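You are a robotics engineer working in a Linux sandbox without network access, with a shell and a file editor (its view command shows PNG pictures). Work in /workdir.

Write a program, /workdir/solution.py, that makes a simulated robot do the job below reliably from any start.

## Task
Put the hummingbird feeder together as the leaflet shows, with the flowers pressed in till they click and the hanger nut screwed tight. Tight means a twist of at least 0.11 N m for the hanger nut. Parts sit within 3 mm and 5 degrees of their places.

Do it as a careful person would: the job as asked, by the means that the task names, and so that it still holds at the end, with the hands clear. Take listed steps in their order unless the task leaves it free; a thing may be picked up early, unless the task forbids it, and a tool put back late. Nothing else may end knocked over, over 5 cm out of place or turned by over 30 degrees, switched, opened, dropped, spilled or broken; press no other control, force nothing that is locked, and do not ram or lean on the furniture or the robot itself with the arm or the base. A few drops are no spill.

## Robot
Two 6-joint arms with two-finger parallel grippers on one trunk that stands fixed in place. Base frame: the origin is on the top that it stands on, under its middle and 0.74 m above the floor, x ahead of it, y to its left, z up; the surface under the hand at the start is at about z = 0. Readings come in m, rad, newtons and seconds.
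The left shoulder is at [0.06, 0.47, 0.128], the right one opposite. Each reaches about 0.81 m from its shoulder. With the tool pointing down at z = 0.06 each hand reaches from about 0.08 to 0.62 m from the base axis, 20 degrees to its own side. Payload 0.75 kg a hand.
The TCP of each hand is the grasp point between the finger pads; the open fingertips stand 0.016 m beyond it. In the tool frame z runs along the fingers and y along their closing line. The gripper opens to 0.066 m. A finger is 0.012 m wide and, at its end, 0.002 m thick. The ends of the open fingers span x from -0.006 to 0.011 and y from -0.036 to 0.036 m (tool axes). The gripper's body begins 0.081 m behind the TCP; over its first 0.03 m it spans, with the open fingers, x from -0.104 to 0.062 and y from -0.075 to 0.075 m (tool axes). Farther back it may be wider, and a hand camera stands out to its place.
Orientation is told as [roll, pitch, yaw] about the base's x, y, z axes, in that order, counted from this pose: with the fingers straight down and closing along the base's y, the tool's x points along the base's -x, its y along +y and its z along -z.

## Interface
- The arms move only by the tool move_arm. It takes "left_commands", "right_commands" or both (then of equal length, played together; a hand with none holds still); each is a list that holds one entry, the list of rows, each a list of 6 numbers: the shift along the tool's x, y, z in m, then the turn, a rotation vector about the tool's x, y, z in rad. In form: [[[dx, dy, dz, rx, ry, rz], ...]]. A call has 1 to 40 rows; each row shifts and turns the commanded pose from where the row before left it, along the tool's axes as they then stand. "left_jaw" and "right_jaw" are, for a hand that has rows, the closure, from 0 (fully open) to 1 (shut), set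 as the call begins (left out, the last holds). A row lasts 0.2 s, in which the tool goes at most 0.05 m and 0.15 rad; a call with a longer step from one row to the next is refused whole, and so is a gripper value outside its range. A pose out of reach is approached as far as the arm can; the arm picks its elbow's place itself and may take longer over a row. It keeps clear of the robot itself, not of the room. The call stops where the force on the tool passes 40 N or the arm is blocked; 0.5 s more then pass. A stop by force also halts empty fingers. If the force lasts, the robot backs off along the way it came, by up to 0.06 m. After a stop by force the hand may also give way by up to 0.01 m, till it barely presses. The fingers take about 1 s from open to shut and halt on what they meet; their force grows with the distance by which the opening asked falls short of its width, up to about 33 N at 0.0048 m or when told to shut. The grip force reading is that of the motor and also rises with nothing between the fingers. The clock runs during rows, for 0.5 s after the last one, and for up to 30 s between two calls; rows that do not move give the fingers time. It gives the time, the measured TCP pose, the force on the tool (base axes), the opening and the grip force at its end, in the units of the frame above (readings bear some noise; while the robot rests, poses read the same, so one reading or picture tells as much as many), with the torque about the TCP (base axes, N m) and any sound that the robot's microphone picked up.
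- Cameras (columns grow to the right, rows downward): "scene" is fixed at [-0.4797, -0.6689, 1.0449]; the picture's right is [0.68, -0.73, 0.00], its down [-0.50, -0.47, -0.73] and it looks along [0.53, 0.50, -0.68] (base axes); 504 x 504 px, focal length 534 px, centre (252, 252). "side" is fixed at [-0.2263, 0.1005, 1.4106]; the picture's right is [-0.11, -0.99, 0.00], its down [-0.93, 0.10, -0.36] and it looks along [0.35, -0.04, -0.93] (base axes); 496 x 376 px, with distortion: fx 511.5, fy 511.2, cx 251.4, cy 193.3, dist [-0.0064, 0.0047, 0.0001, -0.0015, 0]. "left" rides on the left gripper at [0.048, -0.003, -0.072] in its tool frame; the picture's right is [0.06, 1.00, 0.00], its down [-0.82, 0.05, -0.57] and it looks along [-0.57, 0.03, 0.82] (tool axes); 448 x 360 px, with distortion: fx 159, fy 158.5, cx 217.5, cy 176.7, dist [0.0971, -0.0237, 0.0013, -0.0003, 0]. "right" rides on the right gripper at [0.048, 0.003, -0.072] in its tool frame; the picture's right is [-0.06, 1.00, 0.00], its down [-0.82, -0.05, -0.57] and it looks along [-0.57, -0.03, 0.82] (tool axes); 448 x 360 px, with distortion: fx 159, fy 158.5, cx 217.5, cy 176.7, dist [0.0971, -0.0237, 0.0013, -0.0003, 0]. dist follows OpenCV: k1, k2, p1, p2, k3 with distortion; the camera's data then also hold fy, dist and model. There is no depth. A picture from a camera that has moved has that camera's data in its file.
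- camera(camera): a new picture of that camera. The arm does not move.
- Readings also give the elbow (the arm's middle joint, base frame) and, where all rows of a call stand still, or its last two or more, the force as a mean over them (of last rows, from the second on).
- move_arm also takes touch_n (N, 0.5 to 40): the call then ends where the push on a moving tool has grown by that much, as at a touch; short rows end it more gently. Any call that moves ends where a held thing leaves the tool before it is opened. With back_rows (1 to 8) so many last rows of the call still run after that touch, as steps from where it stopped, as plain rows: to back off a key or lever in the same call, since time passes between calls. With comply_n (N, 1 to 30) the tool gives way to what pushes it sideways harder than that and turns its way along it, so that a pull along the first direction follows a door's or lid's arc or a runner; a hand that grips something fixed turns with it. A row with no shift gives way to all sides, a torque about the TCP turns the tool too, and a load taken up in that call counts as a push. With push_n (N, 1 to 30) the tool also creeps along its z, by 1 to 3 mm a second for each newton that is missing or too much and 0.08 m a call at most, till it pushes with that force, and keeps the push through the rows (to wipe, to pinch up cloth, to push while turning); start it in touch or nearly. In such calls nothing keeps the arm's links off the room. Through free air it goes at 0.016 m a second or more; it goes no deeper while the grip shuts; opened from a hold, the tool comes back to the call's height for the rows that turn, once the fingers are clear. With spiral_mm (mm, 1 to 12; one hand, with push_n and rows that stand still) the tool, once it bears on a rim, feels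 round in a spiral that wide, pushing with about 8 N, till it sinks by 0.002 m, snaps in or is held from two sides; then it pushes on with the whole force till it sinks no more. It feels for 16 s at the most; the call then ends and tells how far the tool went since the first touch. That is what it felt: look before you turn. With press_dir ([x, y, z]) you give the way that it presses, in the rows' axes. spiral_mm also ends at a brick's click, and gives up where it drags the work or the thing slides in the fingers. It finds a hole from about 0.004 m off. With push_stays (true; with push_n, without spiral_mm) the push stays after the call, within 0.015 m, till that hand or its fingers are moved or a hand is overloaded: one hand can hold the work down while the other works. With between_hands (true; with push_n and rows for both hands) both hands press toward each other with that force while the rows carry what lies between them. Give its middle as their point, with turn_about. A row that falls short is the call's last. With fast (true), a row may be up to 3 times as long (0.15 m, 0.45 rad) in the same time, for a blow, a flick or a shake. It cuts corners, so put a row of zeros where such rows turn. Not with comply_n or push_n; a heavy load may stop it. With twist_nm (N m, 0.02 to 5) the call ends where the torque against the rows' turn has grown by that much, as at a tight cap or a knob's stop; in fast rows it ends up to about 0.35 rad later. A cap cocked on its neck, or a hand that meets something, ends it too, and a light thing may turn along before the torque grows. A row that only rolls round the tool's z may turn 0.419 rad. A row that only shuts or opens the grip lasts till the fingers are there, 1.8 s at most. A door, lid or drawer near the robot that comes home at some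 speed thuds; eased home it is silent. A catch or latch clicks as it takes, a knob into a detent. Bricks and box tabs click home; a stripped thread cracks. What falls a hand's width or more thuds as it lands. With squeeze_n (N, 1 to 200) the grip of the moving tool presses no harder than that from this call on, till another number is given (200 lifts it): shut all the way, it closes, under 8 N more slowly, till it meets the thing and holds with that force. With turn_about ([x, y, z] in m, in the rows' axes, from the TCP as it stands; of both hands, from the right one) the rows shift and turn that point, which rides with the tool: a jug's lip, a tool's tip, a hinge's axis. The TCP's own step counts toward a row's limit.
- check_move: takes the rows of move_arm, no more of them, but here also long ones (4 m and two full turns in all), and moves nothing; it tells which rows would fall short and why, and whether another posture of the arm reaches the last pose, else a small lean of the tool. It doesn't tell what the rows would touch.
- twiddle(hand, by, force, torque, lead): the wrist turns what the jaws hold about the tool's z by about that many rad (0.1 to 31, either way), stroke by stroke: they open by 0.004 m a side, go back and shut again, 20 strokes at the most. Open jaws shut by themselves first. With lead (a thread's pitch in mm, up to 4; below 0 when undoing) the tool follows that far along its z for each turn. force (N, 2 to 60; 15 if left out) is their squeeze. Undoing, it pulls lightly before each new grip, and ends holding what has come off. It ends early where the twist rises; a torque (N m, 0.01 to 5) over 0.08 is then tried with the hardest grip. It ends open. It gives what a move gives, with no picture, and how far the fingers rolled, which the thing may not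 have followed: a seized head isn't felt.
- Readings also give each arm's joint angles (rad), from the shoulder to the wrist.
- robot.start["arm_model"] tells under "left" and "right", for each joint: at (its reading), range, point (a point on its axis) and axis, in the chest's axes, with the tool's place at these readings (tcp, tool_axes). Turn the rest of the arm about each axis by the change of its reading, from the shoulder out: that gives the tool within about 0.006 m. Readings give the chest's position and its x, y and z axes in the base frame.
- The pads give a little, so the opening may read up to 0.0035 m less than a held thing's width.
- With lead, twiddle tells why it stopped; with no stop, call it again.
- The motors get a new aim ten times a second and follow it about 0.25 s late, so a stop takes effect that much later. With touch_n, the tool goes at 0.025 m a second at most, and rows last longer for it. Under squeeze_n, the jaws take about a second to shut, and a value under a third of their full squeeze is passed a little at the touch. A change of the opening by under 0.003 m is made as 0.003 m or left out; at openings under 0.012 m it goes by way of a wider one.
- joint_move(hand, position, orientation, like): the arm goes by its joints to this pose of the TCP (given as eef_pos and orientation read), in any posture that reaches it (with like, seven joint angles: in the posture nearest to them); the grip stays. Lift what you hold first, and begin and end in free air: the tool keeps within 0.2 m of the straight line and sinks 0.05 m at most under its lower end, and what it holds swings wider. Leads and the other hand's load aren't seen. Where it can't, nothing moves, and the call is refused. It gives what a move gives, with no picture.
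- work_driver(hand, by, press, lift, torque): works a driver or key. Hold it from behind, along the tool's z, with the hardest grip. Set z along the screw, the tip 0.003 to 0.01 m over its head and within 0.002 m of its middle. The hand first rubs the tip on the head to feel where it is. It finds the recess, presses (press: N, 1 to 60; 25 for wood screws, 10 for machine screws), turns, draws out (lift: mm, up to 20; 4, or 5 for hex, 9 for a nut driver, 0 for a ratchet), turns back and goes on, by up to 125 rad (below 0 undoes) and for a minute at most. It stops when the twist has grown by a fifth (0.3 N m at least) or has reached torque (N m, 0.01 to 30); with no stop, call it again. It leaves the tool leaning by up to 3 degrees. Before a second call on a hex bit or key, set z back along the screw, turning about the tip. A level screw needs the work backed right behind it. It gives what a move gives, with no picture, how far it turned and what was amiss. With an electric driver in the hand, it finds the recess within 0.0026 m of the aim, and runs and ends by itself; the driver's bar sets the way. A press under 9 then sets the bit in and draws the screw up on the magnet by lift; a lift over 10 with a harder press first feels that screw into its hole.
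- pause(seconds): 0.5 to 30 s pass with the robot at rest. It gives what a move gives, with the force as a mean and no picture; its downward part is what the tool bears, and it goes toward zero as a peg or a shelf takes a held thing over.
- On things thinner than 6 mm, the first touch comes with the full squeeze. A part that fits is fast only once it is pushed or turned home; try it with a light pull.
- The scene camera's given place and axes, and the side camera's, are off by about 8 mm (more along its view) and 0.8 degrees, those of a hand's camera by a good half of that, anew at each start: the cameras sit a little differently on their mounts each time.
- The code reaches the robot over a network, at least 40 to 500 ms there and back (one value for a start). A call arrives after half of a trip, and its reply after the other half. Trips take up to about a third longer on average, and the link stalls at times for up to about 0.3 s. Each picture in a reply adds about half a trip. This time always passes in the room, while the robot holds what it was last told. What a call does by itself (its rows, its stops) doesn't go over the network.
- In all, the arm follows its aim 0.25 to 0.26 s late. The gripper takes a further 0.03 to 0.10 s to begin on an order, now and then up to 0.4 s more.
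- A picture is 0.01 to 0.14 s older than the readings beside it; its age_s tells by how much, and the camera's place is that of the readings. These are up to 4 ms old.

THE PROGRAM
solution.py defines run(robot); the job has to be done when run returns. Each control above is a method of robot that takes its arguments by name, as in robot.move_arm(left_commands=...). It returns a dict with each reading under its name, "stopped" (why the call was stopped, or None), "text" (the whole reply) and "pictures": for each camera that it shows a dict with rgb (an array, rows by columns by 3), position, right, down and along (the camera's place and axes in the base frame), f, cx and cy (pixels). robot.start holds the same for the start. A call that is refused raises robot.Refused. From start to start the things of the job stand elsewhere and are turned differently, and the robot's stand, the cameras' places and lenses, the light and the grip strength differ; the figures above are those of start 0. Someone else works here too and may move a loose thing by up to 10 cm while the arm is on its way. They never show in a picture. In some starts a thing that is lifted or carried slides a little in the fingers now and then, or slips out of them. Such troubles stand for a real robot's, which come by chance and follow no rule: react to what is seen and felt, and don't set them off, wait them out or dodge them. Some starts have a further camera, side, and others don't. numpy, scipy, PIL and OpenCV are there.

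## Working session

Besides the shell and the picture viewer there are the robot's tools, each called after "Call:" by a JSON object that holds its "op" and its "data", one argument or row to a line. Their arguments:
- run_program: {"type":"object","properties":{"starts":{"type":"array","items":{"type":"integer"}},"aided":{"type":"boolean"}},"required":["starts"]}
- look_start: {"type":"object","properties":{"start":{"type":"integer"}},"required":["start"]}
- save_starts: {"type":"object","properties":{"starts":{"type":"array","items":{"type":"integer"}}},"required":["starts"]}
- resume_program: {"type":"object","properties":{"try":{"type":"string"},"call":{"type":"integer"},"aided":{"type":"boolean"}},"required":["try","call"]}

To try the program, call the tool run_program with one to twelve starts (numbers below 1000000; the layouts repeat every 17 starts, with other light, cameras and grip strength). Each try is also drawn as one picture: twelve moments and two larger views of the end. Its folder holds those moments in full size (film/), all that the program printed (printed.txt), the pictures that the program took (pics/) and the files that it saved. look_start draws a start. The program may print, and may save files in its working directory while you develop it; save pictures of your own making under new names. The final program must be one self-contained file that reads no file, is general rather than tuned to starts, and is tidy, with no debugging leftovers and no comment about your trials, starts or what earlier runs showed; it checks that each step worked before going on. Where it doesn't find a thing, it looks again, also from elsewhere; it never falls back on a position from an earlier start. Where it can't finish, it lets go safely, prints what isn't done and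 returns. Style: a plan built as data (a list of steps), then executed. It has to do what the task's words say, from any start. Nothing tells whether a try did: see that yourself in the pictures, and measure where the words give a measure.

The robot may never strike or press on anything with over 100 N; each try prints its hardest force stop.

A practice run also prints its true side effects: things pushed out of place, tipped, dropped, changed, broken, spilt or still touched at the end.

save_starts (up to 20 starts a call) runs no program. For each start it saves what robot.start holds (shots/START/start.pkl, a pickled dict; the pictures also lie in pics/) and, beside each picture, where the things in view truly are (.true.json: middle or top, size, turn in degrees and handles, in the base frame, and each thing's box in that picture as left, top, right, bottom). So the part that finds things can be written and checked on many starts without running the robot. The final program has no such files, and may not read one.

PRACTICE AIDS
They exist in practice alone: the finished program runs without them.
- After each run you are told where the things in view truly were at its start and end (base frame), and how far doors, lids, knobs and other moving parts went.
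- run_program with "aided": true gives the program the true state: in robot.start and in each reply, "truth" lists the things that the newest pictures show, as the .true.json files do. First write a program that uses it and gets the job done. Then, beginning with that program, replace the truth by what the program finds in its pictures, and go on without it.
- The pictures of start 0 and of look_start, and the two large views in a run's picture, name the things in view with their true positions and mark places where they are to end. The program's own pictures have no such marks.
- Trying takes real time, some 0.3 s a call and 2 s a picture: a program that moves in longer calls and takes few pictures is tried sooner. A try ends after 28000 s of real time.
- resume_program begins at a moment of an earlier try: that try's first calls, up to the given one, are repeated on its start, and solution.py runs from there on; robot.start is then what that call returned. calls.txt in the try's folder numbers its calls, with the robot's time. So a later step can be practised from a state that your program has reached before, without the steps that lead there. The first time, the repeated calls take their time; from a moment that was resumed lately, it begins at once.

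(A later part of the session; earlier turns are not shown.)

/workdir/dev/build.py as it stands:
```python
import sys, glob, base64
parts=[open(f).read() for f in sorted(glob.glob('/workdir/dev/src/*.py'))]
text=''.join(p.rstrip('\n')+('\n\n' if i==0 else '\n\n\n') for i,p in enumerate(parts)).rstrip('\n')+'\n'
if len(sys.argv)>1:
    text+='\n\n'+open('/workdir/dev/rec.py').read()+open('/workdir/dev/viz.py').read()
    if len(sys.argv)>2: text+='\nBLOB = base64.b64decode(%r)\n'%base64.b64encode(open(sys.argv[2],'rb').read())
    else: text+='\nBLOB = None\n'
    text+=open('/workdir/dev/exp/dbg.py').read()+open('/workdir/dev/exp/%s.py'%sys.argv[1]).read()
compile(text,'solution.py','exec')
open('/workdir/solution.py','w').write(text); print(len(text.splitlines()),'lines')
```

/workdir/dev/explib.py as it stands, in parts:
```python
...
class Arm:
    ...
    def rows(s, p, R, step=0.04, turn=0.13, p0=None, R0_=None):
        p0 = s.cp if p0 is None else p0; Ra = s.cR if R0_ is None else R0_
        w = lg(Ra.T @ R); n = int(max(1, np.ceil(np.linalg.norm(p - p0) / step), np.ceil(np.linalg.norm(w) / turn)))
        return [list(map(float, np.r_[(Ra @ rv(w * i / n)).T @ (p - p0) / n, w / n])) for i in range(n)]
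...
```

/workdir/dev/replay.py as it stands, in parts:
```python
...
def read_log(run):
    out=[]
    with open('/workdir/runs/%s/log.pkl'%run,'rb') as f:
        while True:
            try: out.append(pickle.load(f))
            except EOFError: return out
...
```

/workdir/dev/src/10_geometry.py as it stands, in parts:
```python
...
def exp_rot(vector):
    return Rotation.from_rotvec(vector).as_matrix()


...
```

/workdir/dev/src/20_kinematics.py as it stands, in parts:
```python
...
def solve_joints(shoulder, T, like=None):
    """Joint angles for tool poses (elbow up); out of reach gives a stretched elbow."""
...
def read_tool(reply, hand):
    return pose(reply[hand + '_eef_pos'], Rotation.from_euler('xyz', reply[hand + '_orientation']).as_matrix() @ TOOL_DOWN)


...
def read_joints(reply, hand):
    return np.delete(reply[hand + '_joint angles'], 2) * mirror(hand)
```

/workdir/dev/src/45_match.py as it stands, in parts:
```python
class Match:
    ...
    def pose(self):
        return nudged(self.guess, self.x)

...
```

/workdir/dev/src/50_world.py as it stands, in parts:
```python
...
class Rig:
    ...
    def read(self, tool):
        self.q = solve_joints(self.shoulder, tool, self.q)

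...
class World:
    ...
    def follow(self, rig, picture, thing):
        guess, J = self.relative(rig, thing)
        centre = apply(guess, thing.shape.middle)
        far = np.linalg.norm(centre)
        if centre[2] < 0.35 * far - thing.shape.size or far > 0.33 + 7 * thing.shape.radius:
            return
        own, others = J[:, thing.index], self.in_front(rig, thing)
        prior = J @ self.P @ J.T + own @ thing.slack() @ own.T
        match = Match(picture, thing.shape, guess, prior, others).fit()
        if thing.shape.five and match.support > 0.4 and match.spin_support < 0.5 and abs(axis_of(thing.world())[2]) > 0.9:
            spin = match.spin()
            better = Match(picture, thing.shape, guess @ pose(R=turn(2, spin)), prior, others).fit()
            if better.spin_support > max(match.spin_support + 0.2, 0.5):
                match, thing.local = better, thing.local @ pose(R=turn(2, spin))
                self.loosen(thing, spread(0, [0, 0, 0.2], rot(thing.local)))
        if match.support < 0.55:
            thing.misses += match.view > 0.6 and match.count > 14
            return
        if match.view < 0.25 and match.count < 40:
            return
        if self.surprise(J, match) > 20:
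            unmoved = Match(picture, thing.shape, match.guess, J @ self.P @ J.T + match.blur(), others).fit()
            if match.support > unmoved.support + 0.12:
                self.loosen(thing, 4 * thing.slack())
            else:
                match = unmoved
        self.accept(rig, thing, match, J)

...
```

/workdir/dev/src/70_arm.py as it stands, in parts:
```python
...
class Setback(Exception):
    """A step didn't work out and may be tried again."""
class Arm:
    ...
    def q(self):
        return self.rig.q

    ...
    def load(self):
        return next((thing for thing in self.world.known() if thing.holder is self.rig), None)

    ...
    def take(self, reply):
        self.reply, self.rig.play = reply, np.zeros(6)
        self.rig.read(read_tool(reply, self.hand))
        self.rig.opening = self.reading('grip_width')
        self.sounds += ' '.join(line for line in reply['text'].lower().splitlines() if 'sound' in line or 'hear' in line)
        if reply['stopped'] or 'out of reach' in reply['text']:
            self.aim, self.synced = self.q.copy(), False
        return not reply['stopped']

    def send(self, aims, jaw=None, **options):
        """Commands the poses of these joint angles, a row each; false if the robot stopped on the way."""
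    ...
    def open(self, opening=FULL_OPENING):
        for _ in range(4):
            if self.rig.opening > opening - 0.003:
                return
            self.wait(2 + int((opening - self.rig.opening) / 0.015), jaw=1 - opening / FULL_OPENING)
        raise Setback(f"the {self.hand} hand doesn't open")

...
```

```bash
cd /workdir/dev; cat src/85_*; cat exp/dbg.py exp/e5.py rec.py
```

```text
# ---------------------------------------------------------------- handling the parts

PECKS = [0.6 * MM * np.sqrt(k) * heading(2.4 * k) for k in range(20)]


class Job:
    """The two arms at work on the feeder."""

    def __init__(self, robot):
        self.robot, self.world = robot, World(robot.start)
        self.arms = {hand: Arm(robot, self.world, hand) for hand in HANDS}

    def other(self, arm):
        return next(a for a in self.arms.values() if a is not arm)

    def park(self, arm):
        if np.abs(arm.q - PARKED * mirror(arm.hand)).max() > 0.1:
            arm.travel(PARKED * mirror(arm.hand))

    # Looking

    def look_round(self):
        """Finds the parts, the leaflet and the rack, and learns the arms' errors on the way."""
        world, shots, views = self.world, [], []
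        for arm in self.arms.values():
            world.observe(arm.rig, self.robot.start['pictures'][arm.hand])
            arm.line(shifted(arm.tool, np.array([-0.03, 0, max(0.28 - pos(arm.tool)[2], 0.01)])), 0.03)
        for arm in self.arms.values():
            self.park(arm)
        for arm in self.arms.values():
            for q in survey_joints(arm.rig):
                arm.steer(between(arm.q, q, 0.06))
                shots.append((arm.rig, arm.snap()))
                world.observe(*shots[-1])
            arm.steer(between(arm.q, PARKED * mirror(arm.hand), 0.06))
        for rig, data in shots:
            picture = world.observe(rig, data)
            views.append((rig.camera(), picture))
        for arm in self.arms.values():
            arm.take(arm.reply)
        find_fixtures(world, views)

    def views(self, point, far, count):
        """Looks at a point from several sides, one after another."""
        world, taken = self.world, []
        options = [(arm, q) for arm in self.arms.values() for q in view_joints(Space(world, arm.rig, parked=True), point, far)]
        for _ in range(min(count, len(options))):
            def cost(option):
                arm, q = option
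                way = unit(pos(arm.rig.chain(q)[2] @ arm.rig.eye()) - point)
                alike = max((way @ seen for seen in taken), default=0)
                return np.linalg.norm((q - arm.q) * JOINT_LEVERS) + 4 * max(alike - 0.5, 0)

            arm, q = min(options, key=cost)
            self.look_from(arm, q)
            taken.append(unit(pos(arm.rig.camera()) - point))
            yield arm

    def look_from(self, arm, q):
        self.park(self.other(arm))
        arm.travel(q)
        arm.look()

    def find(self, thing):
        """Looks from one place after another till a part is found: round where it was last, then all over the table."""
        if thing.sure:
            return
        near = thing.place() if thing.known else np.zeros(3)
        if thing.known and any(thing.sure for _ in self.views(near, 0.24, 3)):
            return
        for arm in sorted(self.arms.values(), key=lambda arm: np.linalg.norm(arm.rig.shoulder - near)):
            for q in survey_joints(arm.rig):
                if Space(self.world, arm.rig, parked=True).clearance(q, arm.balls()) > 0.015:
                    self.look_from(arm, q)
                    if thing.sure:
                        return
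        raise Setback(f"the {thing.kind} isn't to be seen")

    # Taking and letting go

    def approach(self, thing, seat):
        """Brings a hand before a part and looks at it; gives the arm, its grasp and the seat that it can serve."""
        target, seen_by = seat, None
        for _ in range(7):
            if not thing.sure:
                self.find(thing)
                target, seen_by = seat, None
            _, hand, T = best_pick(self.world, thing, seat)
            if hand:
                target = seat
            elif target is not seat:
                _, hand, T = best_pick(self.world, thing, target)
            if not hand and thing.holder is None and thing.kind != 'basin':
                target = best_stopover(self.world, thing, seat)
                _, hand, T = best_pick(self.world, thing, target)
            if not hand:
                break
            arm = self.arms[hand]
            off = arm.miss(backed(T))
            if arm is seen_by and np.linalg.norm(off[:3]) < 0.02 and np.linalg.norm(off[3:]) < 0.25:
                return arm, T, target
            self.park(self.other(arm))
            arm.travel(arm.rig.joints_for(backed(T)), jaw=1 - opening_for(thing.kind) / FULL_OPENING)
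            picture = arm.look()
            if thing.kind != 'basin':
                self.world.recheck(arm.rig, picture, thing)
                thing.misses = int(thing.match is None)
            seen_by = arm
        raise Setback(f"the {thing.kind} can't be got at")

    def grip(self, thing, seat):
        """Closes a hand on a part; gives the arm and the seat to go to."""
        arm, T, target = self.approach(thing, seat)
        arm.open(opening_for(thing.kind))
        arm.line(backed(T, 0.015))
        arm.settle(backed(T, 0.015), 2 * MM, PAD)
        arm.line(T, 0.006)
        arm.settle(T, 1.2 * MM, PAD, tries=4)
        arm.shut()
        if not arm.filled(thing.kind):
            self.let_go(arm, thing)
            arm.look()
            raise Setback(f"the {thing.kind} wasn't gripped")
        local = inv(arm.tool) @ thing.world()
        local = shifted(local, -apply(local, UP * FITS[thing.kind].grip) * [0, 1, 0])
        jolt = spread([1.5 * MM, 1.5 * MM, 0.8 * MM], [0.02, 0.02, 0.15], rot(arm.tool).T)
        self.world.put(thing, arm.rig, arm.tool @ local, pivoted(jolt, pos(local) - PAD))
        return arm, target

    def check_hold(self, arm, thing):
        """Sees how a part sits in the fingers."""
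        arm.look()
        if not arm.filled(thing.kind):
            raise Setback(f'the {thing.kind} slipped out of the fingers')

    def let_go(self, arm, thing):
        arm.open(opening_for(thing.kind, 0.012))
        arm.line(backed(arm.tool), 0.012)

    def put_down(self, arm, thing, frame):
        """Lowers a part on to the table and leaves it there."""
        T = frame @ inv(thing.local)
        arm.line(shifted(T, UP * 0.008), 0.008)
        arm.settle(shifted(T, UP * 0.008), MM, PAD, tries=3)
        arm.line(shifted(T, -UP * 0.003), 0.003, free=False)
        self.world.put(thing, None, thing.shape.resting(thing.place(), rot(frame)), table_spread(thing.shape, rot(frame), 0.003, 0.1))
        self.let_go(arm, thing)
        picture = arm.look()
        if thing.kind != 'basin':
            self.world.recheck(arm.rig, picture, thing)

    # Carrying

    def seated_tool(self, arm, thing, seat):
        """Which of a seat's frames is best for the part as it is held."""
        merit = seat.rate(Space(self.world, arm.rig, [thing]), thing.kind, seat.frames @ inv(thing.local))
        if thing.kind == 'cover' and seat.final:
            merit[np.arange(len(merit)) % (len(SPINS) // 5) > 0] -= 1.5
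        if not np.isfinite(merit).any():
            raise Setback(f"the {thing.kind} can't be put in its place as it is held")
        return merit.argmax()

    def sight(self, arm, thing, above, target):
        """Looks at a part past the one in the hand, from as near a pose of the tool as will do."""
        rig = arm.rig
        hidden = 1 - np.uint8(arm.picture.blocked)
        blank(hidden, rig.lens, apply(inv(rig.eye()) @ thing.local, thing.shape.hull))
        shifts = np.array([far * heading(spin) + UP * up for far in (0.03, 0.06, 0.1, 0.15, 0.2, 0.25)
                           for spin in SPINS[::2] for up in (-0.08, -0.04, 0.01, 0.06)])
        tools = shifted(above, shifts)
        uv = rig.lens.project(apply(inv(tools @ rig.eye()) @ target.world(), target.shape.hull[target.shape.hull[:, 2] < 0.03][::3]))
        share = (rig.lens.inside(uv, 12) * sample(hidden, uv)).mean(1)
        q = rig.joints_for(tools)
        merit = np.minimum(share, 0.8) - 2 * np.linalg.norm(shifts, axis=1)
        merit[~in_range(q, 0.05) | (Space(self.world, rig).clearance(q, arm.balls()) < 0.02)] = -np.inf
        if np.isfinite(merit).any():
            arm.travel(q[merit.argmax()])
        self.check_hold(arm, thing)

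    def carry(self, arm, thing, seat):
        """Brings a part over its seat, after a look at the feeder; gives the part's pose in the seat."""
        world = self.world
        for look in range(2):
            seat = seat_of(world, thing.kind) if seat.final else seat
            k = self.seated_tool(arm, thing, seat)
            above = shifted(seat.frames[k], UP * seat.rise) @ inv(thing.local)
            if look or not seat.final:
                break
            self.sight(arm, thing, above, world['basin'])
        arm.travel(arm.rig.joints_for(above))
        self.check_hold(arm, thing)
        return (seat_of(world, thing.kind) if seat.final else seat).frames[k]

    def move_feeder(self, shift):
        """Lifts the feeder a little by its rod, and shifts or turns it."""
        basin = self.world['basin']
        arm, _ = self.grip(basin, shift)
        start = basin.world()
        motions = shift.motions(pos(start), easing(max(np.linalg.norm(shift.by) / 0.008, abs(shift.spin) / 0.07)))
        lifted = shifted(arm.tool, UP * shift.rise)
        arm.line(lifted, 0.004)
        arm.steer(arm.rig.joints_for(motions @ lifted))
        self.check_hold(arm, basin)
        self.put_down(arm, basin, basin.shape.resting(basin.place(), rot(squared(basin))))

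    def bring(self, thing):
        """Brings a part over its seat on the feeder, if need be by way of the table; gives the arm and the seat's frame."""
        for _ in range(7):
            self.find(thing)
            self.find(self.world['basin'])
            shift = best_shift(self.world, thing)
            if shift:
                self.move_feeder(shift)
                continue
            arm, seat = self.grip(thing, seat_of(self.world, thing.kind))
            arm.line(shifted(arm.tool, UP * LIFT), 0.01)
            self.check_hold(arm, thing)
            frame = self.carry(arm, thing, seat)
            if seat.final:
                return arm, frame
            self.put_down(arm, thing, frame)
        raise Setback(f"the {thing.kind} doesn't get to the feeder")

    # Fitting

    def enter(self, arm, thing, frame, rim):
        """Feels a part past a rim at some height over its seat: it pecks lightly here and there till it goes down freely."""
        point, T = apply(thing.local, UP * FITS[thing.kind].mouth), frame @ inv(thing.local)
        for peck in PECKS:
            level = shifted(T, peck + axis_of(frame) * rim)
            arm.line(shifted(level, UP * 0.0025), 0.006)
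            arm.settle(shifted(level, UP * 0.0025), 0.7 * MM, point, tries=3)
            for aim, needed in ((0.008, 0.003), (0.013, min(0.0075, rim - 0.003))):
                arm.line(shifted(level, -UP * aim), 0.003, free=False)
                depth = arm.miss(level, point)[2]
                if not arm.filled(thing.kind):
                    raise Setback(f'the {thing.kind} slipped out of the fingers')
                if depth < needed:
                    rim -= 0.7 * np.clip(depth, -0.003, 0.004)
                    break
            else:
                return
        raise Setback(f"the {thing.kind} doesn't go in")

    def descend(self, arm, thing, frame):
        """Takes a part down into its seat, a little at a time so that it can't press hard on the way."""
        point, T = apply(thing.local, UP * FITS[thing.kind].mouth), frame @ inv(thing.local)

        def height():
            return -arm.miss(T, point)[2]

        for rim in [rim for rim in rims(thing.kind) if rim < height() + 0.004] + [0.0]:
            for stop in np.arange(rim + 0.006, height() - 0.008, 0.02)[::-1]:
                arm.line(shifted(T, axis_of(frame) * stop), 0.008)
                if height() > stop + 0.007:
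                    self.enter(arm, thing, frame, height())
            if rim:
                self.enter(arm, thing, frame, rim)
        if height() > 0.002:
            arm.line(shifted(T, -UP * 0.004), 0.003, free=False)

    def leave(self, arm, thing, holder, frame):
        """Leaves a part in its seat, and looks at it there."""
        T = pose(np.r_[pos(frame)[:2], pos(thing.world())[2]], rot(squared(thing)))
        self.world.put(thing, holder, T, spread([0.8 * MM, 0.8 * MM, 2.5 * MM], [0.02, 0.02, 0.05]))
        self.let_go(arm, thing)
        arm.look()

    def stack(self, kind):
        """Slides a part down the rod."""
        thing = self.world[kind]
        arm, frame = self.bring(thing)
        self.descend(arm, thing, frame)
        self.leave(arm, thing, self.world['basin'], frame)

    def push_home(self, arm, point):
        """Presses ever harder till there is a click."""
        q, at = arm.q.copy(), apply(arm.tool, point)
        for force in (7, 12, 17, 22, 28):
            if 'snap' in arm.sounds or not arm.press(force, point, q) or np.linalg.norm((apply(arm.tool, point) - at)[:2]) > 0.004:
                break
        arm.press(0, point)
        return 'snap' in arm.sounds

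    def plant(self):
        """Presses one more flower into the cover."""
        world, cover = self.world, self.world['cover']
        flower = min((t for t in world.all_of('flower') if not t.done), key=lambda t: np.linalg.norm(t.place() - cover.place()))
        arm, frame = self.bring(flower)
        arm.sounds = ''
        self.descend(arm, flower, frame)
        flower.done = self.push_home(arm, pos(flower.local))
        self.leave(arm, flower, cover, frame)
        return flower
def mm(v): return np.round(np.asarray(v) * 1e3, 1)
def tell(t):
    T = t.local
    return '%s@%s p%s tilt %.1f az %.0f spin %.1f sup %s' % (t.kind, getattr(t.holder, 'kind', getattr(t.holder, 'hand', 'table')), mm(pos(T)), tilt_of(t.world()) / DEG, azimuth(axis_of(t.world())) / DEG,
        wrap(azimuth(T[:3, 0]), FIFTH) / DEG, t.match and '%.2f/%.2f' % (t.match.support, t.match.view))
def wrap_method(cls, name, after):
    f = getattr(cls, name)
    def g(s, *a, **k):
        r = f(s, *a, **k); after(s, r, *a, **k); return r
    setattr(cls, name, g)
def after_look(a, pic):
    R = a.robot
    if R.file: cv2.imwrite('v%04d_%s.jpg' % (R.n, a.hand), draw(a.world, a.rig, pic)[..., ::-1])
    print('#%d look %s' % (R.n, a.hand), 'w%.1f' % (a.rig.opening * 1e3), ' '.join('%s%.2f' % (t.kind[:2], t.match.support) for t in a.world.things if t.match), 'MISS', [t.kind for t in a.world.things if t.misses or not t.known], tell(a.load) if a.load else '')
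wrap_method(Arm, 'look', after_look)
VERBOSE = False
wrap_method(Arm, 'settle', lambda a, r, goal, within=MM, point=np.zeros(3), tries=8: VERBOSE and print('#%d   settle' % a.robot.n, r, mm(a.miss(goal, point))))
wrap_method(Arm, 'line', lambda a, r, goal, *x, **k: VERBOSE and print('#%d   line' % a.robot.n, r, mm(a.miss(goal, PAD)), 'F', a.reading('force')))
wrap_method(Job, 'approach', lambda j, r, t, seat: print('APPROACH', tell(t), r[0].hand, 'pitch %.0f' % (np.arctan2(r[1][2, 0], -r[1][2, 2]) / DEG), 'final', getattr(r[2], 'final', r[2]), 'q', r[0].q.round(2)))
def resumed(robot):
    robot = Recorder(robot); J = thaw(BLOB, robot)
    for t in J.world.things: t.guesses = getattr(t, 'guesses', [])
    return robot, J, J.world
def watch(J, arm, target, far=0.13, elev=(0, 15, 30), want=None):
    """dev: put an arm's camera so that it looks at a point from the side."""
    rig = arm.rig; best = []
    for az in SPINS:
        for el in elev:
            for flip in (1, -1):
                d = -(heading(az) * np.cos(el * DEG) + UP * np.sin(el * DEG)); r = unit(np.cross(d, UP)) * flip
                C = pose(target - d * far, np.c_[r, np.cross(d, r), d] @ turn(0, -0.35))
                T = C @ inv(rig.eye()); q = rig.joints_for(T)
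                if in_range(q, 0.05):
                    c = Space(J.world, rig).clearance(q, arm.balls())
                    if c > 0.012: best.append((min(c, 0.03) - 0.001 * el - (0 if want is None else 0.05 * abs(wrap(az - want))), tuple(q), az / DEG, el))
    m = max(best); print('watch', m[2:]); arm.travel(np.array(m[1]))
_enter = Job.enter
def enter(J, arm, thing, frame, rim):
    n = J.robot.n; f = Arm.line; log = []
    def line(a, goal, *x, **k):
        r = f(a, goal, *x, **k)
        if k.get('free') is False: log.append('%s' % ' '.join('%.1f' % v for v in mm(apply(thing.world(), UP * FITS[thing.kind].mouth) - apply(frame, UP * (FITS[thing.kind].mouth + rim)))))
        return r
    Arm.line = line
    try: _enter(J, arm, thing, frame, rim)
    finally: Arm.line = f; print('#%d ENTER %s rim %.1f: %d pecks %s' % (J.robot.n, thing.kind, rim * 1e3, len(log), ' | '.join(log)))
Job.enter = enter
wrap_method(Arm, 'press', lambda a, r, force, point, about=None: print('#%d   press %s' % (a.robot.n, force), r, mm(apply(a.tool, point)), 'F', a.reading('force')))
def tr(robot, *names): print('TRUTH', [(o['name'], o['centre'], o['foot_top_z'], o['tilt']) for o in robot.truth or [] if o['centre'][2] > 0.02 and any(n in o['name'] for n in names)])
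def run(robot):
    robot, J, W = resumed(robot)
    for t in W.all_of('flower'): t.done = t.holder is W['cover']
    for k in range(4):
        print('PLANTED', tell(J.plant()), sum(t.done for t in W.things))
    checkpoint(robot, J, 'flowers')
    for kind in ('tube', 'stopper', 'shade', 'moat'):
        J.stack(kind); print('STACKED', tell(W[kind])); tr(robot, kind); checkpoint(robot, J, kind)
import pickle, time, traceback, base64, zlib, io
np.set_printoptions(precision=4, suppress=True, linewidth=220)
class Recorder:
    def __init__(s, robot):
        s.robot, s.start, s.Refused, s.n = robot, robot.start, robot.Refused, 0
        s.file = None if type(robot).__name__ == 'Replay' else open('log.pkl', 'wb'); s.log(('start', {}, robot.start)); s.truth = robot.start.get('truth'); s.last = robot.start
    def log(s, item):
        if s.file: pickle.dump(item, s.file); s.file.flush()
    def __getattr__(s, name):
        def call(**kw):
            try: r = getattr(s.robot, name)(**kw)
            except s.Refused as e:
                print('REFUSED', name, e); s.log((name, kw, str(e))); raise
            s.n += 1; s.log((name, kw, r))
            if name == 'camera': s.truth = r.get('truth')
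            else: s.last = r
            odd = [l for l in r['text'].splitlines() if not l.startswith(('time', 'left_', 'right_', 'chest', 'left joints allow', 'right joints allow'))]
            if name != 'camera' and (odd or r['stopped']): print('   #%d t=%s %s %s %s' % (s.n, r.get('time'), name, r['stopped'], odd))
            return r
        return call
class Pk(pickle.Pickler):
    def persistent_id(s, o):
        if isinstance(o, Shape): return next(k for k, v in SHAPES.items() if v is o)
        if isinstance(o, (Match, Picture)): return 'none'
        if isinstance(o, Recorder): return 'robot'
        if isinstance(o, np.ndarray) and o.size > 20000: return 'none'
        if isinstance(o, type) and o.__name__ in ('World','Rig','Thing','Lens','Fixture','Arm','Job','Grasp'): return 'class:' + o.__name__
def freeze(state):
    f = io.BytesIO(); Pk(f).dump(state); return zlib.compress(f.getvalue())
def thaw(blob, robot):
    u = pickle.Unpickler(io.BytesIO(zlib.decompress(blob)))
    u.persistent_load = lambda k: None if k == 'none' else robot if k == 'robot' else globals()[k[6:]] if k.startswith('class:') else SHAPES[k]
    state = u.load()
    for rig in state.world.rigs.values(): rig.lens.grid = rig.lens.rays(np.dstack(np.meshgrid(*(np.arange(0, n, 4) for n in rig.lens.size))))
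    return state
def checkpoint(robot, state, name):
    print('CHECKPOINT', name, 'call', robot.n, 't', robot.last.get('time'))
    if robot.file: open('cp_%s.bin' % name, 'wb').write(freeze(state))
```

```bash
cd /workdir; cat runs/017_start0/printed.txt | cut -c1-330 | tail -70; cat dev/vv.py; cat dev/at.py; cat dev/replay.py
```

```text
#4 look right w47.8 mo0.87 fl0.67 fl0.92 MISS [] 
APPROACH flower@table p[ 182.9 -144.6    0.1] tilt 0.3 az -107 spin -9.2 sup 0.92/1.00 right pitch -36 final True q [ 0.97  0.47  1.59  0.28  1.62 -2.54]
#12 look right w25.2 mo0.88 fl0.76 fl0.88 MISS [] flower@right p[16.9  0.6 28.4] tilt 1.1 az -167 spin 30.7 sup 0.88/0.78
#16 look right w25.2 ba0.72 co0.76 tu0.82 fl0.94 MISS [] flower@right p[17.   0.6 28.2] tilt 0.6 az 94 spin 30.5 sup 0.94/0.80
#20 look right w25.2 ba0.69 co0.68 tu0.77 fl0.89 MISS [] flower@right p[17.   0.6 28.1] tilt 0.3 az 93 spin 30.2 sup 0.89/0.80
#27 ENTER flower rim 12.0: 2 pecks 0.2 -0.5 -9.2 | 0.3 0.4 -9.4
   #28 t=287.1 move_arm None ['heard: snap']
#29   press 0 True [389.5 -17.7  20.8] F [-0.5, -1.7, 0.2]
#33 look right w37.2 ba0.78 co0.77 tu0.76 fl0.96 MISS ['flower'] 
PLANTED flower@cover p[ 15.1 -45.6   1.8] tilt 0.2 az 118 spin -23.5 sup 0.96/0.83 2
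#36 look right w47.3 sh0.97 mo0.95 fl0.95 fl0.97 MISS ['flower'] 
APPROACH flower@table p[ 326.1 -291.1    0. ] tilt 0.7 az -135 spin -19.5 sup 0.95/1.00 right pitch 24 final True q [ 0.65  0.36  1.68 -0.13  1.54 -0.08]
#42 look right w25.4 sh0.97 mo0.91 nu0.95 fl0.92 fl0.97 MISS ['flower'] flower@right p[-4.8  0.1 30.7] tilt 0.5 az -148 spin 23.4 sup 0.92/0.81
#45 look right w25.4 ba0.77 co0.75 mo0.97 fl0.88 fl0.89 fl0.90 MISS [] flower@right p[-3.8  0.3 31.6] tilt 1.0 az -171 spin 23.0 sup 0.88/0.81
#48 look right w25.4 ba0.95 co0.78 fl0.92 fl0.99 fl0.99 MISS [] flower@right p[-3.3  0.6 32.2] tilt 0.9 az -148 spin 23.0 sup 0.92/0.86
#64 ENTER flower rim 12.0: 4 pecks 2.3 0.9 -1.5 | 1.1 4.8 -1.1 | 1.2 1.0 -7.3 | 1.3 1.2 -11.3
   #65 t=338.1 move_arm None ['heard: snap']
#65   press 7 True [333.9 -14.9  18.8] F [3.0, 3.6, 7.7]
#66   press 0 True [333.7 -15.1  18.8] F [-0.2, 0.2, -1.0]
#70 look right w37.2 ba0.81 co0.90 mo1.00 fl0.97 fl0.97 fl0.96 MISS [] 
PLANTED flower@cover p[-38.9 -28.4   1.1] tilt 0.0 az 114 spin -0.5 sup 0.97/1.00 3
#74 look right w27.4 ba0.82 co0.93 tu0.94 MISS [] 
APPROACH basin@table p[363.5  22.   -0.4] tilt 0.0 az 73 spin 19.4 sup 0.82/0.42 right pitch -42 final Shift(by=array([0., 0., 0.]), spin=1.2566370614359172) q [ 1.15  0.23  1.44 -0.43  0.84  0.51]
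#81 look right w4.8 ba0.72 co0.94 tu0.76 MISS [] basin@right p[128.5  -0.4 150.7] tilt 1.3 az 94 spin -6.0 sup 0.72/0.38
#90 look right w16.8 ba0.94 co0.96 tu0.72 MISS [] 
#93 look right w47.8 mo0.62 fl0.97 MISS ['flower'] 
APPROACH flower@table p[ 369.5 -362.8   -0. ] tilt 0.3 az -71 spin 29.3 sup 0.97/1.00 right pitch -36 final True q [ 0.1   0.41  1.67  0.25  1.61 -2.61]
#101 look right w25.4 mo0.71 nu0.86 fl0.95 MISS ['flower'] flower@right p[17.5  0.4 29.4] tilt 0.9 az 155 spin 6.5 sup 0.95/0.80
#105 look right w25.4 ba0.70 co0.78 sh0.93 fl0.93 fl0.71 MISS ['flower'] flower@right p[17.6  0.1 28.9] tilt 0.7 az 4 spin 7.5 sup 0.93/0.79
   #106 t=405.4 move_arm None ['right hand out of reach, approached as far as the arm can: row 23 (row 23: joint 6 at its end (1 is at the shoulder); short by 0.004 m and 0.035 rad)']
REFUSED move_arm row 1 steps farther than a row can; nothing moved
Traceback (most recent call last):
  File "solution.py", line 2057, in run
    print('PLANTED', tell(J.plant()), sum(t.done for t in W.things))
                          ~~~~~~~^^
  File "solution.py", line 1932, in plant
    arm, frame = self.bring(flower)
                 ~~~~~~~~~~^^^^^^^^
  File "solution.py", line 1861, in bring
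    frame = self.carry(arm, thing, seat)
  File "solution.py", line 1833, in carry
    arm.travel(arm.rig.joints_for(above))
    ~~~~~~~~~~^^^^^^^^^^^^^^^^^^^^^^^^^^^
  File "solution.py", line 1316, in travel
    if not self.steer(a + share * (b - a), **options):
           ~~~~~~~~~~^^^^^^^^^^^^^^^^^^^^^^^^^^^^^^^^
  File "solution.py", line 1244, in steer
    done = self.send(subdivide(self.rig.shoulder, self.aim, np.array(aims)), **options)
  File "solution.py", line 1216, in send
    reply = self.robot.move_arm(**options)
  File "solution.py", line 1950, in call
    try: r = getattr(s.robot, name)(**kw)
             ~~~~~~~~~~~~~~~~~~~~~~^^^^^^
Refused: row 1 steps farther than a row can; nothing moved
"""vv.py RUN n,n,n [x0,y0,x1,y1 (half-size px)] [zoom] [cols]: overlay crops into /tmp/a.png"""
import sys, glob, cv2, numpy as np
from common import grid
run=glob.glob('/workdir/runs/%s*'%sys.argv[1])[0]; box=eval(sys.argv[3]) if len(sys.argv)>3 else (0,0,448,260); k=float(sys.argv[4]) if len(sys.argv)>4 else 1
ims=[]
for n in sys.argv[2].split(','):
    a=cv2.imread(glob.glob(run+'/v%04d_*.jpg'%int(n))[0])[2*box[1]:2*box[3],2*box[0]:2*box[2]]
    a=cv2.resize(a,None,fx=k,fy=k,interpolation=cv2.INTER_CUBIC if k>1 else cv2.INTER_AREA); cv2.putText(a,n,(3,16),0,.6,(255,255,255),2); ims.append(a)
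cv2.imwrite('/tmp/a.png',grid(ims,int(sys.argv[5]) if len(sys.argv)>5 else 2))
"""at.py RUN N : replays a run's own program offline and freezes its state after call N (the run's own numbering)."""
import sys, os, io, contextlib
from replay import *
def state_at(run, n, quiet=True):
    src=open('/workdir/runs/%s/solution.py'%run).read()
    src=src.replace("            self.aim = part[-1].copy()\n            if not self.take(self.robot.move_arm(**options)):","            reply = self.robot.move_arm(**options)\n            self.aim = part[-1].copy()\n            if not self.take(reply):")
    G={'__name__':'sol'}; exec(compile(src,'sol','exec'),G)
    R=Replay(run); R.L=R.L[:n+1]
    try:
        with contextlib.redirect_stdout(io.StringIO() if quiet else sys.stdout): G['run'](R)
    except BaseException as e:
        tb=e.__traceback__; J=None
        while tb:
            for v in tb.tb_frame.f_locals.values():
                if type(v).__name__=='Job': J=v
            tb=tb.tb_next
        print('stopped:',repr(e),R.i)
        return G,J
if __name__=='__main__':
    G,J=state_at(sys.argv[1],int(sys.argv[2]))
    open('/workdir/dev/cp.bin','wb').write(G['freeze'](J))
import pickle
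def read_log(run):
    out=[]
    with open('/workdir/runs/%s/log.pkl'%run,'rb') as f:
        while True:
            try: out.append(pickle.load(f))
            except EOFError: return out
class Replay:
    replay=True
    class Refused(Exception): pass
    def __init__(s,run): s.L=read_log(run); s.start=s.L[0][2]; s.i=0
    def __getattr__(s,name):
        def call(**kw):
            s.i+=1
            if s.i>=len(s.L): raise SystemExit('log ends')
            n,k,r=s.L[s.i]
            if n!=name: raise SystemExit('diverged at %d: %s vs %s'%(s.i,name,n))
            if isinstance(r,str): raise s.Refused(r)
            return r
        return call
```

```bash
cd /workdir/dev; ls ../runs/017_start0 | head -50; python3 vv.py 017 81,90,93
```

```text
calls.txt
film
film.png
log.pkl
pics
printed.txt
solution.py
v0004_right.jpg
v0012_right.jpg
v0016_right.jpg
v0020_right.jpg
v0033_right.jpg
v0036_right.jpg
v0042_right.jpg
v0045_right.jpg
v0048_right.jpg
v0070_right.jpg
v0074_right.jpg
v0081_right.jpg
v0090_right.jpg
v0093_right.jpg
v0101_right.jpg
v0105_right.jpg
```

View /tmp/a.png

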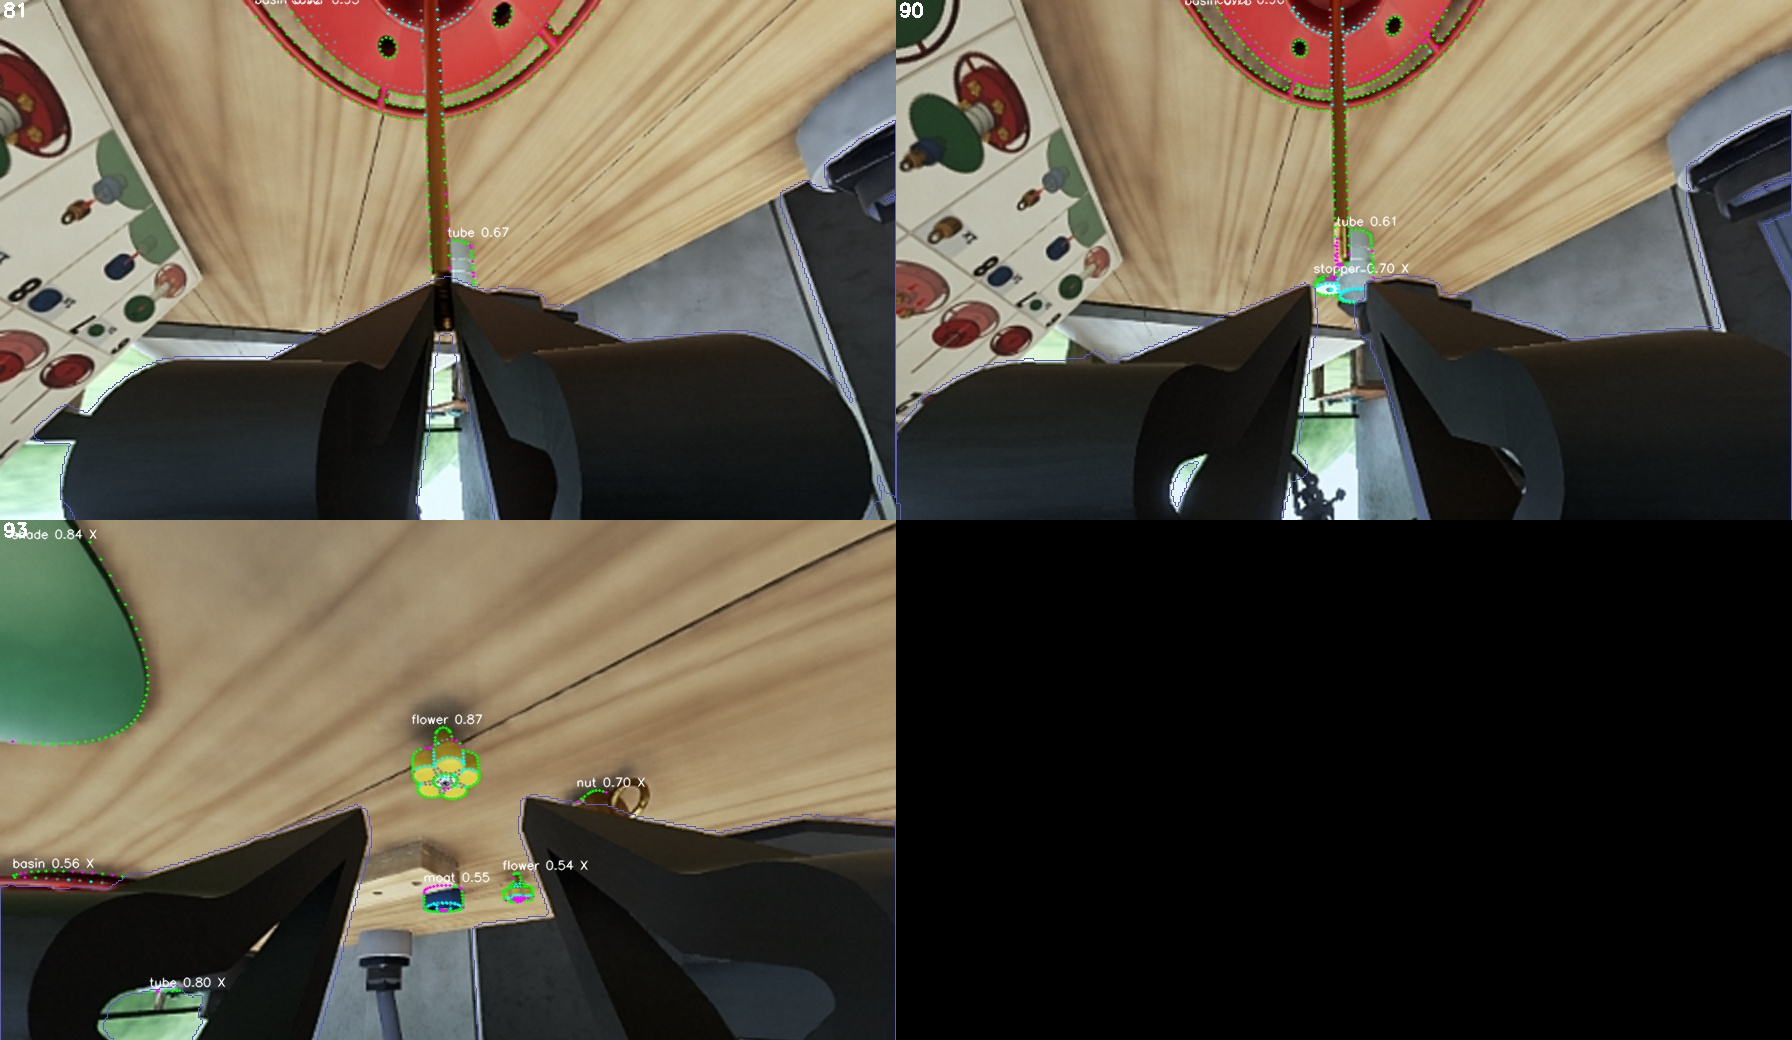

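```bash
cd /workdir/dev; cat lib.py | head -30; python3 - <<'E'
from lib import *
from replay import *
L=read_log('017_start0')
import pickle
s=pickle.load(open('/workdir/shots/0/start.pkl','rb'))
print(s['arm_model']['right']['range'], s['arm_model']['left']['range'])
for i in (104,105,106):
    n,k,r=L[i]
    if n=='move_arm':
        print(i,r['right_joint angles'],len(k['right_commands'][0]))
        print(r['text'])
n,k,r=L[106]
T=read_tool(L[104][2],'right'); sh=np.array([0.06,-0.47,0.128]); q=read_joints(L[104][2],'right')
for row in k['right_commands'][0]:
    T=T@pose(row[:3],exp_rot(row[3:])); q=solve_joints(sh,T,q); print(q.round(2))
E
```

```text
import glob as _g
for _f in sorted(_g.glob('/workdir/dev/src/*.py')): exec(compile(open(_f).read(),_f,'exec'))
[[-3.05433, 3.05433], [-1.81514, 1.22173], [0.0, 0.0], [0.03491, 3.10669], [-3.05433, 3.05433], [-1.8326, 2.19911], [-3.05433, 3.05433]] [[-3.05433, 3.05433], [-1.81514, 1.22173], [0.0, 0.0], [0.03491, 3.10669], [-3.05433, 3.05433], [-1.8326, 2.19911], [-3.05433, 3.05433]]
104 [1.347, 0.963, 0.0, 0.627, -0.721, 1.548, 1.522] 1
time: 399.7
left_eef_pos: [0.2523, 0.518, 0.3373]
left_orientation: [0.0, -0.515, 0.251]
left_force: [0.2, -1.2, 0.4]
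left_mean force: [0.28, -0.27, -0.24]
left_ft_torque: [-0.02, 0.01, 0.04]
left_grip_width: 0.066
left_grip_force: 0.0
left_joint angles: [-0.241, -0.789, 0.0, 1.913, -0.003, 1.501, 0.009]
left_elbow: [-0.106, 0.4291, 0.3821]
right_eef_pos: [0.3173, 0.0681, 0.0945]
right_orientation: [-0.045, -0.721, -0.144]
right_force: [-2.2, -11.8, -1.0]
right_mean force: [-2.12, -11.31, -0.87]
right_ft_torque: [-0.02, 0.07, 0.07]
right_grip_width: 0.0254
right_grip_force: 32.7
right_joint angles: [1.347, 0.963, 0.0, 0.627, -0.721, 1.548, 1.522]
right_elbow: [0.1219, -0.1969, 0.2498]
right joints allow a turn about the tool's z of: [1.396, -4.538]
chest position: [-0.0001, 0.0002, 0.1279]
chest axes: [[1.0, 0.0, 0.0], [0.0, 1.0, 0.0], [0.0, 0.0, 1.0]]
106 [1.374, 0.635, 0.0, 0.817, -0.724, 1.688, 3.053] 40
time: 405.4
left_eef_pos: [0.2523, 0.518, 0.3373]
left_orientation: [0.0, -0.515, 0.251]
left_force: [-0.6, 0.7, -0.2]
left_ft_torque: [0.02, 0.0, 0.01]
left_grip_width: 0.066
left_grip_force: 0.0
left_joint angles: [-0.241, -0.789, 0.0, 1.913, -0.003, 1.501, 0.009]
left_elbow: [-0.106, 0.4291, 0.3821]
right_eef_pos: [0.2908, 0.0123, 0.219]
right_orientation: [0.719, -0.028, -1.78]
right_force: [-0.1, -1.8, -2.9]
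right_ft_torque: [-0.01, -0.05, 0.09]
right_grip_width: 0.0245
right_grip_force: 32.4
right_joint angles: [1.374, 0.635, 0.0, 0.817, -0.724, 1.688, 3.053]
right_elbow: [0.1041, -0.2478, 0.334]
right hand out of reach, approached as far as the arm can: row 23 (row 23: joint 6 at its end (1 is at the shoulder); short by 0.004 m and 0.035 rad)
right joints allow a turn about the tool's z of: [0.0, -6.109]
chest position: [-0.0001, 0.0002, 0.1279]
chest axes: [[1.0, 0.0, 0.0], [0.0, 1.0, 0.0], [0.0, 0.0, 1.0]]
[ 1.35  0.93  0.65 -0.72  1.56  1.6 ]
[ 1.35  0.92  0.65 -0.72  1.57  1.66]
[ 1.35  0.9   0.66 -0.72  1.58  1.73]
[ 1.35  0.89  0.67 -0.72  1.58  1.8 ]
[ 1.35  0.87  0.68 -0.72  1.59  1.87]
[ 1.35  0.86  0.68 -0.72  1.59  1.94]
[ 1.36  0.84  0.69 -0.72  1.6   2.  ]
[ 1.36  0.83  0.7  -0.72  1.61  2.07]
[ 1.36  0.82  0.71 -0.72  1.61  2.14]
[ 1.36  0.8   0.71 -0.72  1.62  2.21]
[ 1.36  0.79  0.72 -0.72  1.62  2.28]
[ 1.36  0.77  0.73 -0.72  1.63  2.35]
[ 1.36  0.76  0.74 -0.72  1.63  2.41]
[ 1.36  0.74  0.75 -0.72  1.64  2.48]
[ 1.36  0.73  0.75 -0.72  1.65  2.55]
[ 1.37  0.71  0.76 -0.72  1.65  2.62]
[ 1.37  0.7   0.77 -0.72  1.66  2.69]
[ 1.37  0.68  0.78 -0.72  1.66  2.75]
[ 1.37  0.67  0.79 -0.72  1.67  2.82]
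[ 1.37  0.65  0.79 -0.72  1.68  2.89]
[ 1.37  0.64  0.8  -0.72  1.68  2.96]
[ 1.37  0.63  0.81 -0.73  1.69  3.03]
[ 1.37  0.61  0.82 -0.73  1.69  3.1 ]
[ 1.37  0.6   0.83 -0.73  1.7   3.16]
[ 1.38  0.58  0.84 -0.73  1.7   3.23]
[ 1.38  0.57  0.84 -0.73  1.71  3.3 ]
[ 1.38  0.55  0.85 -0.73  1.72  3.37]
[ 1.38  0.54  0.86 -0.73  1.72  3.44]
[ 1.38  0.52  0.87 -0.73  1.73  3.51]
[ 1.38  0.51  0.88 -0.73  1.73  3.57]
[ 1.38  0.49  0.89 -0.73  1.74  3.64]
[ 1.38  0.48  0.89 -0.73  1.74  3.71]
[ 1.38  0.46  0.9  -0.73  1.75  3.78]
[ 1.39  0.45  0.91 -0.73  1.76  3.85]
[ 1.39  0.43  0.92 -0.73  1.76  3.91]
[ 1.39  0.42  0.93 -0.73  1.77  3.98]
[ 1.39  0.4   0.94 -0.73  1.77  4.05]
[ 1.39  0.39  0.95 -0.73  1.78  4.12]
[ 1.39  0.37  0.95 -0.73  1.78  4.19]
[ 1.39  0.36  0.96 -0.73  1.79  4.26]
```

```bash
cd /workdir/dev; python3 - <<'E'
import re
def sub(f,a,b):
    s=open(f).read(); assert s.count(a)==1,(f,a,s.count(a)); open(f,'w').write(s.replace(a,b))
sub('src/70_arm.py','''        self.reply, self.rig.play = reply, np.zeros(6)
''','''        """Takes in the robot's reply; false if the arm didn't get through its rows."""
        self.reply, self.rig.play, self.rig.q = reply, np.zeros(6), read_joints(reply, self.hand)
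''')
sub('src/70_arm.py','''        if reply['stopped'] or 'out of reach' in reply['text']:
            self.aim, self.synced = self.q.copy(), False
        return not reply['stopped']
''','''        if reply['stopped'] or 'out of reach' in reply['text']:
            self.aim, self.synced = self.q.copy(), False
            return False
        return True
''')
sub('src/70_arm.py','''            reply = self.robot.move_arm(**options)
            self.aim = part[-1].copy()
''','''            try:
                reply = self.robot.move_arm(**options)
            except self.robot.Refused as refusal:
                raise Setback(f'a move was refused: {refusal}') from None
            self.aim = part[-1].copy()
''')
sub('src/50_world.py','''            thing.misses += match.view > 0.6 and match.count > 14
''','''            thing.misses += match.support < 0.4 and match.view > 0.6 and match.count > 14
''')
E
cat > /tmp/sub.py <<'E'
def sub(f,a,b):
    f='/workdir/dev/'+f
    s=open(f).read(); assert s.count(a)==1,(f,a,s.count(a)); open(f,'w').write(s.replace(a,b))
E
cp /tmp/sub.py /workdir/dev/sub.py
python3 build.py e5 ../runs/012_start0/cp_left.bin
```

```text
2065 lines
```

Call:
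{"op": "resume_program", "data": {
  "try": "012_start0",
  "call": 156,
  "aided": true
}}

```text
start 0: the program crashed; ended at 563 s after 246 calls; force stops 0; side effects: feeder flower is still touched; picture: runs/018_start0/film.png
truly, at the start (base frame, m): feeder basin middle [0.361, 0.019, 0.097], turned -89.0 degrees; feeder cover middle [0.384, 0.259, 0.014], turned -126.0 degrees; nectar tube middle [0.229, 0.282, 0.043], turned -33.0 degrees; tube stopper middle [0.214, 0.419, 0.009], turned 100.0 degrees; rain shade middle [0.513, -0.276, 0.021], turned 132.0 degrees; ant moat middle [0.167, -0.239, 0.011], turned 109.0 degrees; feeding flower middle [0.18, -0.147, 0.013], turned 135.0 degrees; feeding flower middle [0.17, -0.326, 0.013], turned -78.0 degrees; feeding flower middle [0.365, -0.368, 0.013], turned -115.0 degrees; feeding flower middle [0.504, -0.061, 0.013], turned -59.0 degrees; feeding flower middle [0.322, -0.294, 0.013], turned -163.0 degrees; hanger nut middle [0.278, -0.418, 0.014], turned -64.0 degrees; flower rack middle [0.26, -0.185, 0.011], turned -90.0 degrees; leaflet middle [0.628, 0.24, 0.133], turned -93.0 degrees
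truly, at the end (base frame, m): feeder basin middle [0.37, 0.009, 0.097], turned 53.0 degrees; feeder cover middle [0.37, 0.009, 0.033], turned -7.0 degrees; nectar tube middle [0.229, 0.282, 0.043], turned -33.0 degrees; tube stopper middle [0.214, 0.419, 0.009], turned 100.0 degrees; rain shade middle [0.513, -0.276, 0.021], turned 132.0 degrees; ant moat middle [0.167, -0.239, 0.011], turned 109.0 degrees; feeding flower middle [0.376, 0.056, 0.033], turned -156.0 degrees; feeding flower middle [0.327, 0.037, 0.044], turned 44.0 degrees; feeding flower middle [0.337, -0.026, 0.033], turned 162.0 degrees; feeding flower middle [0.393, -0.033, 0.033], turned -12.0 degrees; feeding flower middle [0.417, 0.018, 0.033], turned 154.0 degrees; hanger nut middle [0.278, -0.418, 0.014], turned -64.0 degrees; flower rack middle [0.26, -0.185, 0.011], turned -90.0 degrees; leaflet middle [0.628, 0.24, 0.133], turned -93.0 degrees
1.7, 6.5, -0.1]
#113 look right w37.7 ba0.77 co0.75 fl0.96 fl0.89 MISS [] 
PLANTED flower@cover p[15.8 45.5  1.7] tilt 0.5 az 53 spin 3.4 sup 0.96/0.84 4
#116 look right w26.6 ba0.90 co0.84 sh0.96 fl0.95 fl0.73 MISS [] 
APPROACH basin@table p[367.4  19.8  -0.2] tilt 0.0 az -74 spin 19.3 sup 0.90/0.40 right pitch -42 final Shift(by=array([0., 0., 0.]), spin=1.2566370614359172) q [ 1.3   0.5   1.03 -0.78  1.36  1.22]
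#126 look right w4.6 ba0.83 co0.82 tu0.90 fl0.93 fl0.89 MISS [] basin@right p[128.8  -0.2 151.1] tilt 1.0 az 94 spin 22.1 sup 0.83/0.36
#135 look right w16.6 ba0.95 co0.82 tu0.89 fl0.97 fl0.75 MISS [] 
#138 look right w47.5 nu0.72 fl0.99 MISS [] 
APPROACH flower@table p[ 174.  -322.7    0. ] tilt 0.3 az -131 spin -5.9 sup 0.99/1.00 right pitch 36 final True q [ 0.86  0.15  2.09 -0.04  1.53  0.09]
#147 look right w25.4 nu0.85 fl0.94 MISS [] flower@right p[-10.    0.2  26.4] tilt 1.5 az -129 spin 15.8 sup 0.94/0.78
#151 look right w25.2 ba0.87 co0.80 fl0.97 fl0.97 fl0.93 fl0.80 fl1.00 MISS [] flower@right p[-9.9  0.  27.1] tilt 0.6 az 80 spin 16.4 sup 0.80/0.90
#155 look right w25.2 ba0.96 co0.78 fl0.85 fl0.79 MISS ['flower', 'flower', 'flower'] flower@right p[-9.9 -0.  27.7] tilt 0.2 az 112 spin 16.8 sup 0.85/0.89
#246 ENTER flower rim 12.0: 20 pecks 1.5 0.0 -1.7 | 1.4 1.4 -1.8 | -0.1 -1.0 -1.5 | 1.9 -1.2 -1.7 | -1.0 -0.9 -1.9 | 3.7 -1.4 -1.6 | -0.1 2.5 -1.6 | -1.4 1.1 -2.0 | 2.8 1.0 -1.7 | -1.2 1.8 -2.0 | 2.9 -0.8 -1.7 | 0.4 2.2 -1.7 | -0.0 -1.7 -2.0 | 4.7 0.9 -2.0 | -1.3 2.5 -1.9 | -0.7 -0.5 -1.8 | 5.2 1.2 -1.9 | -2.2 0.8 -1.9 | 3.7 -1.6 -1.9 | -0.5 3.1 -2.0
Traceback (most recent call last):
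  File "solution.py", line 2062, in run
    print('PLANTED', tell(J.plant()), sum(t.done for t in W.things))
                          ~~~~~~~^^
  File "solution.py", line 1939, in plant
    self.descend(arm, flower, frame)
    ~~~~~~~~~~~~^^^^^^^^^^^^^^^^^^^^
  File "solution.py", line 1906, in descend
    self.enter(arm, thing, frame, rim)
    ~~~~~~~~~~^^^^^^^^^^^^^^^^^^^^^^^^
  File "solution.py", line 2053, in enter
    try: _enter(J, arm, thing, frame, rim)
         ~~~~~~^^^^^^^^^^^^^^^^^^^^^^^^^^^
  File "solution.py", line 1891, in enter
    raise Setback(f"the {thing.kind} doesn't go in")
<run_path>.Setback: the flower doesn't go in
```

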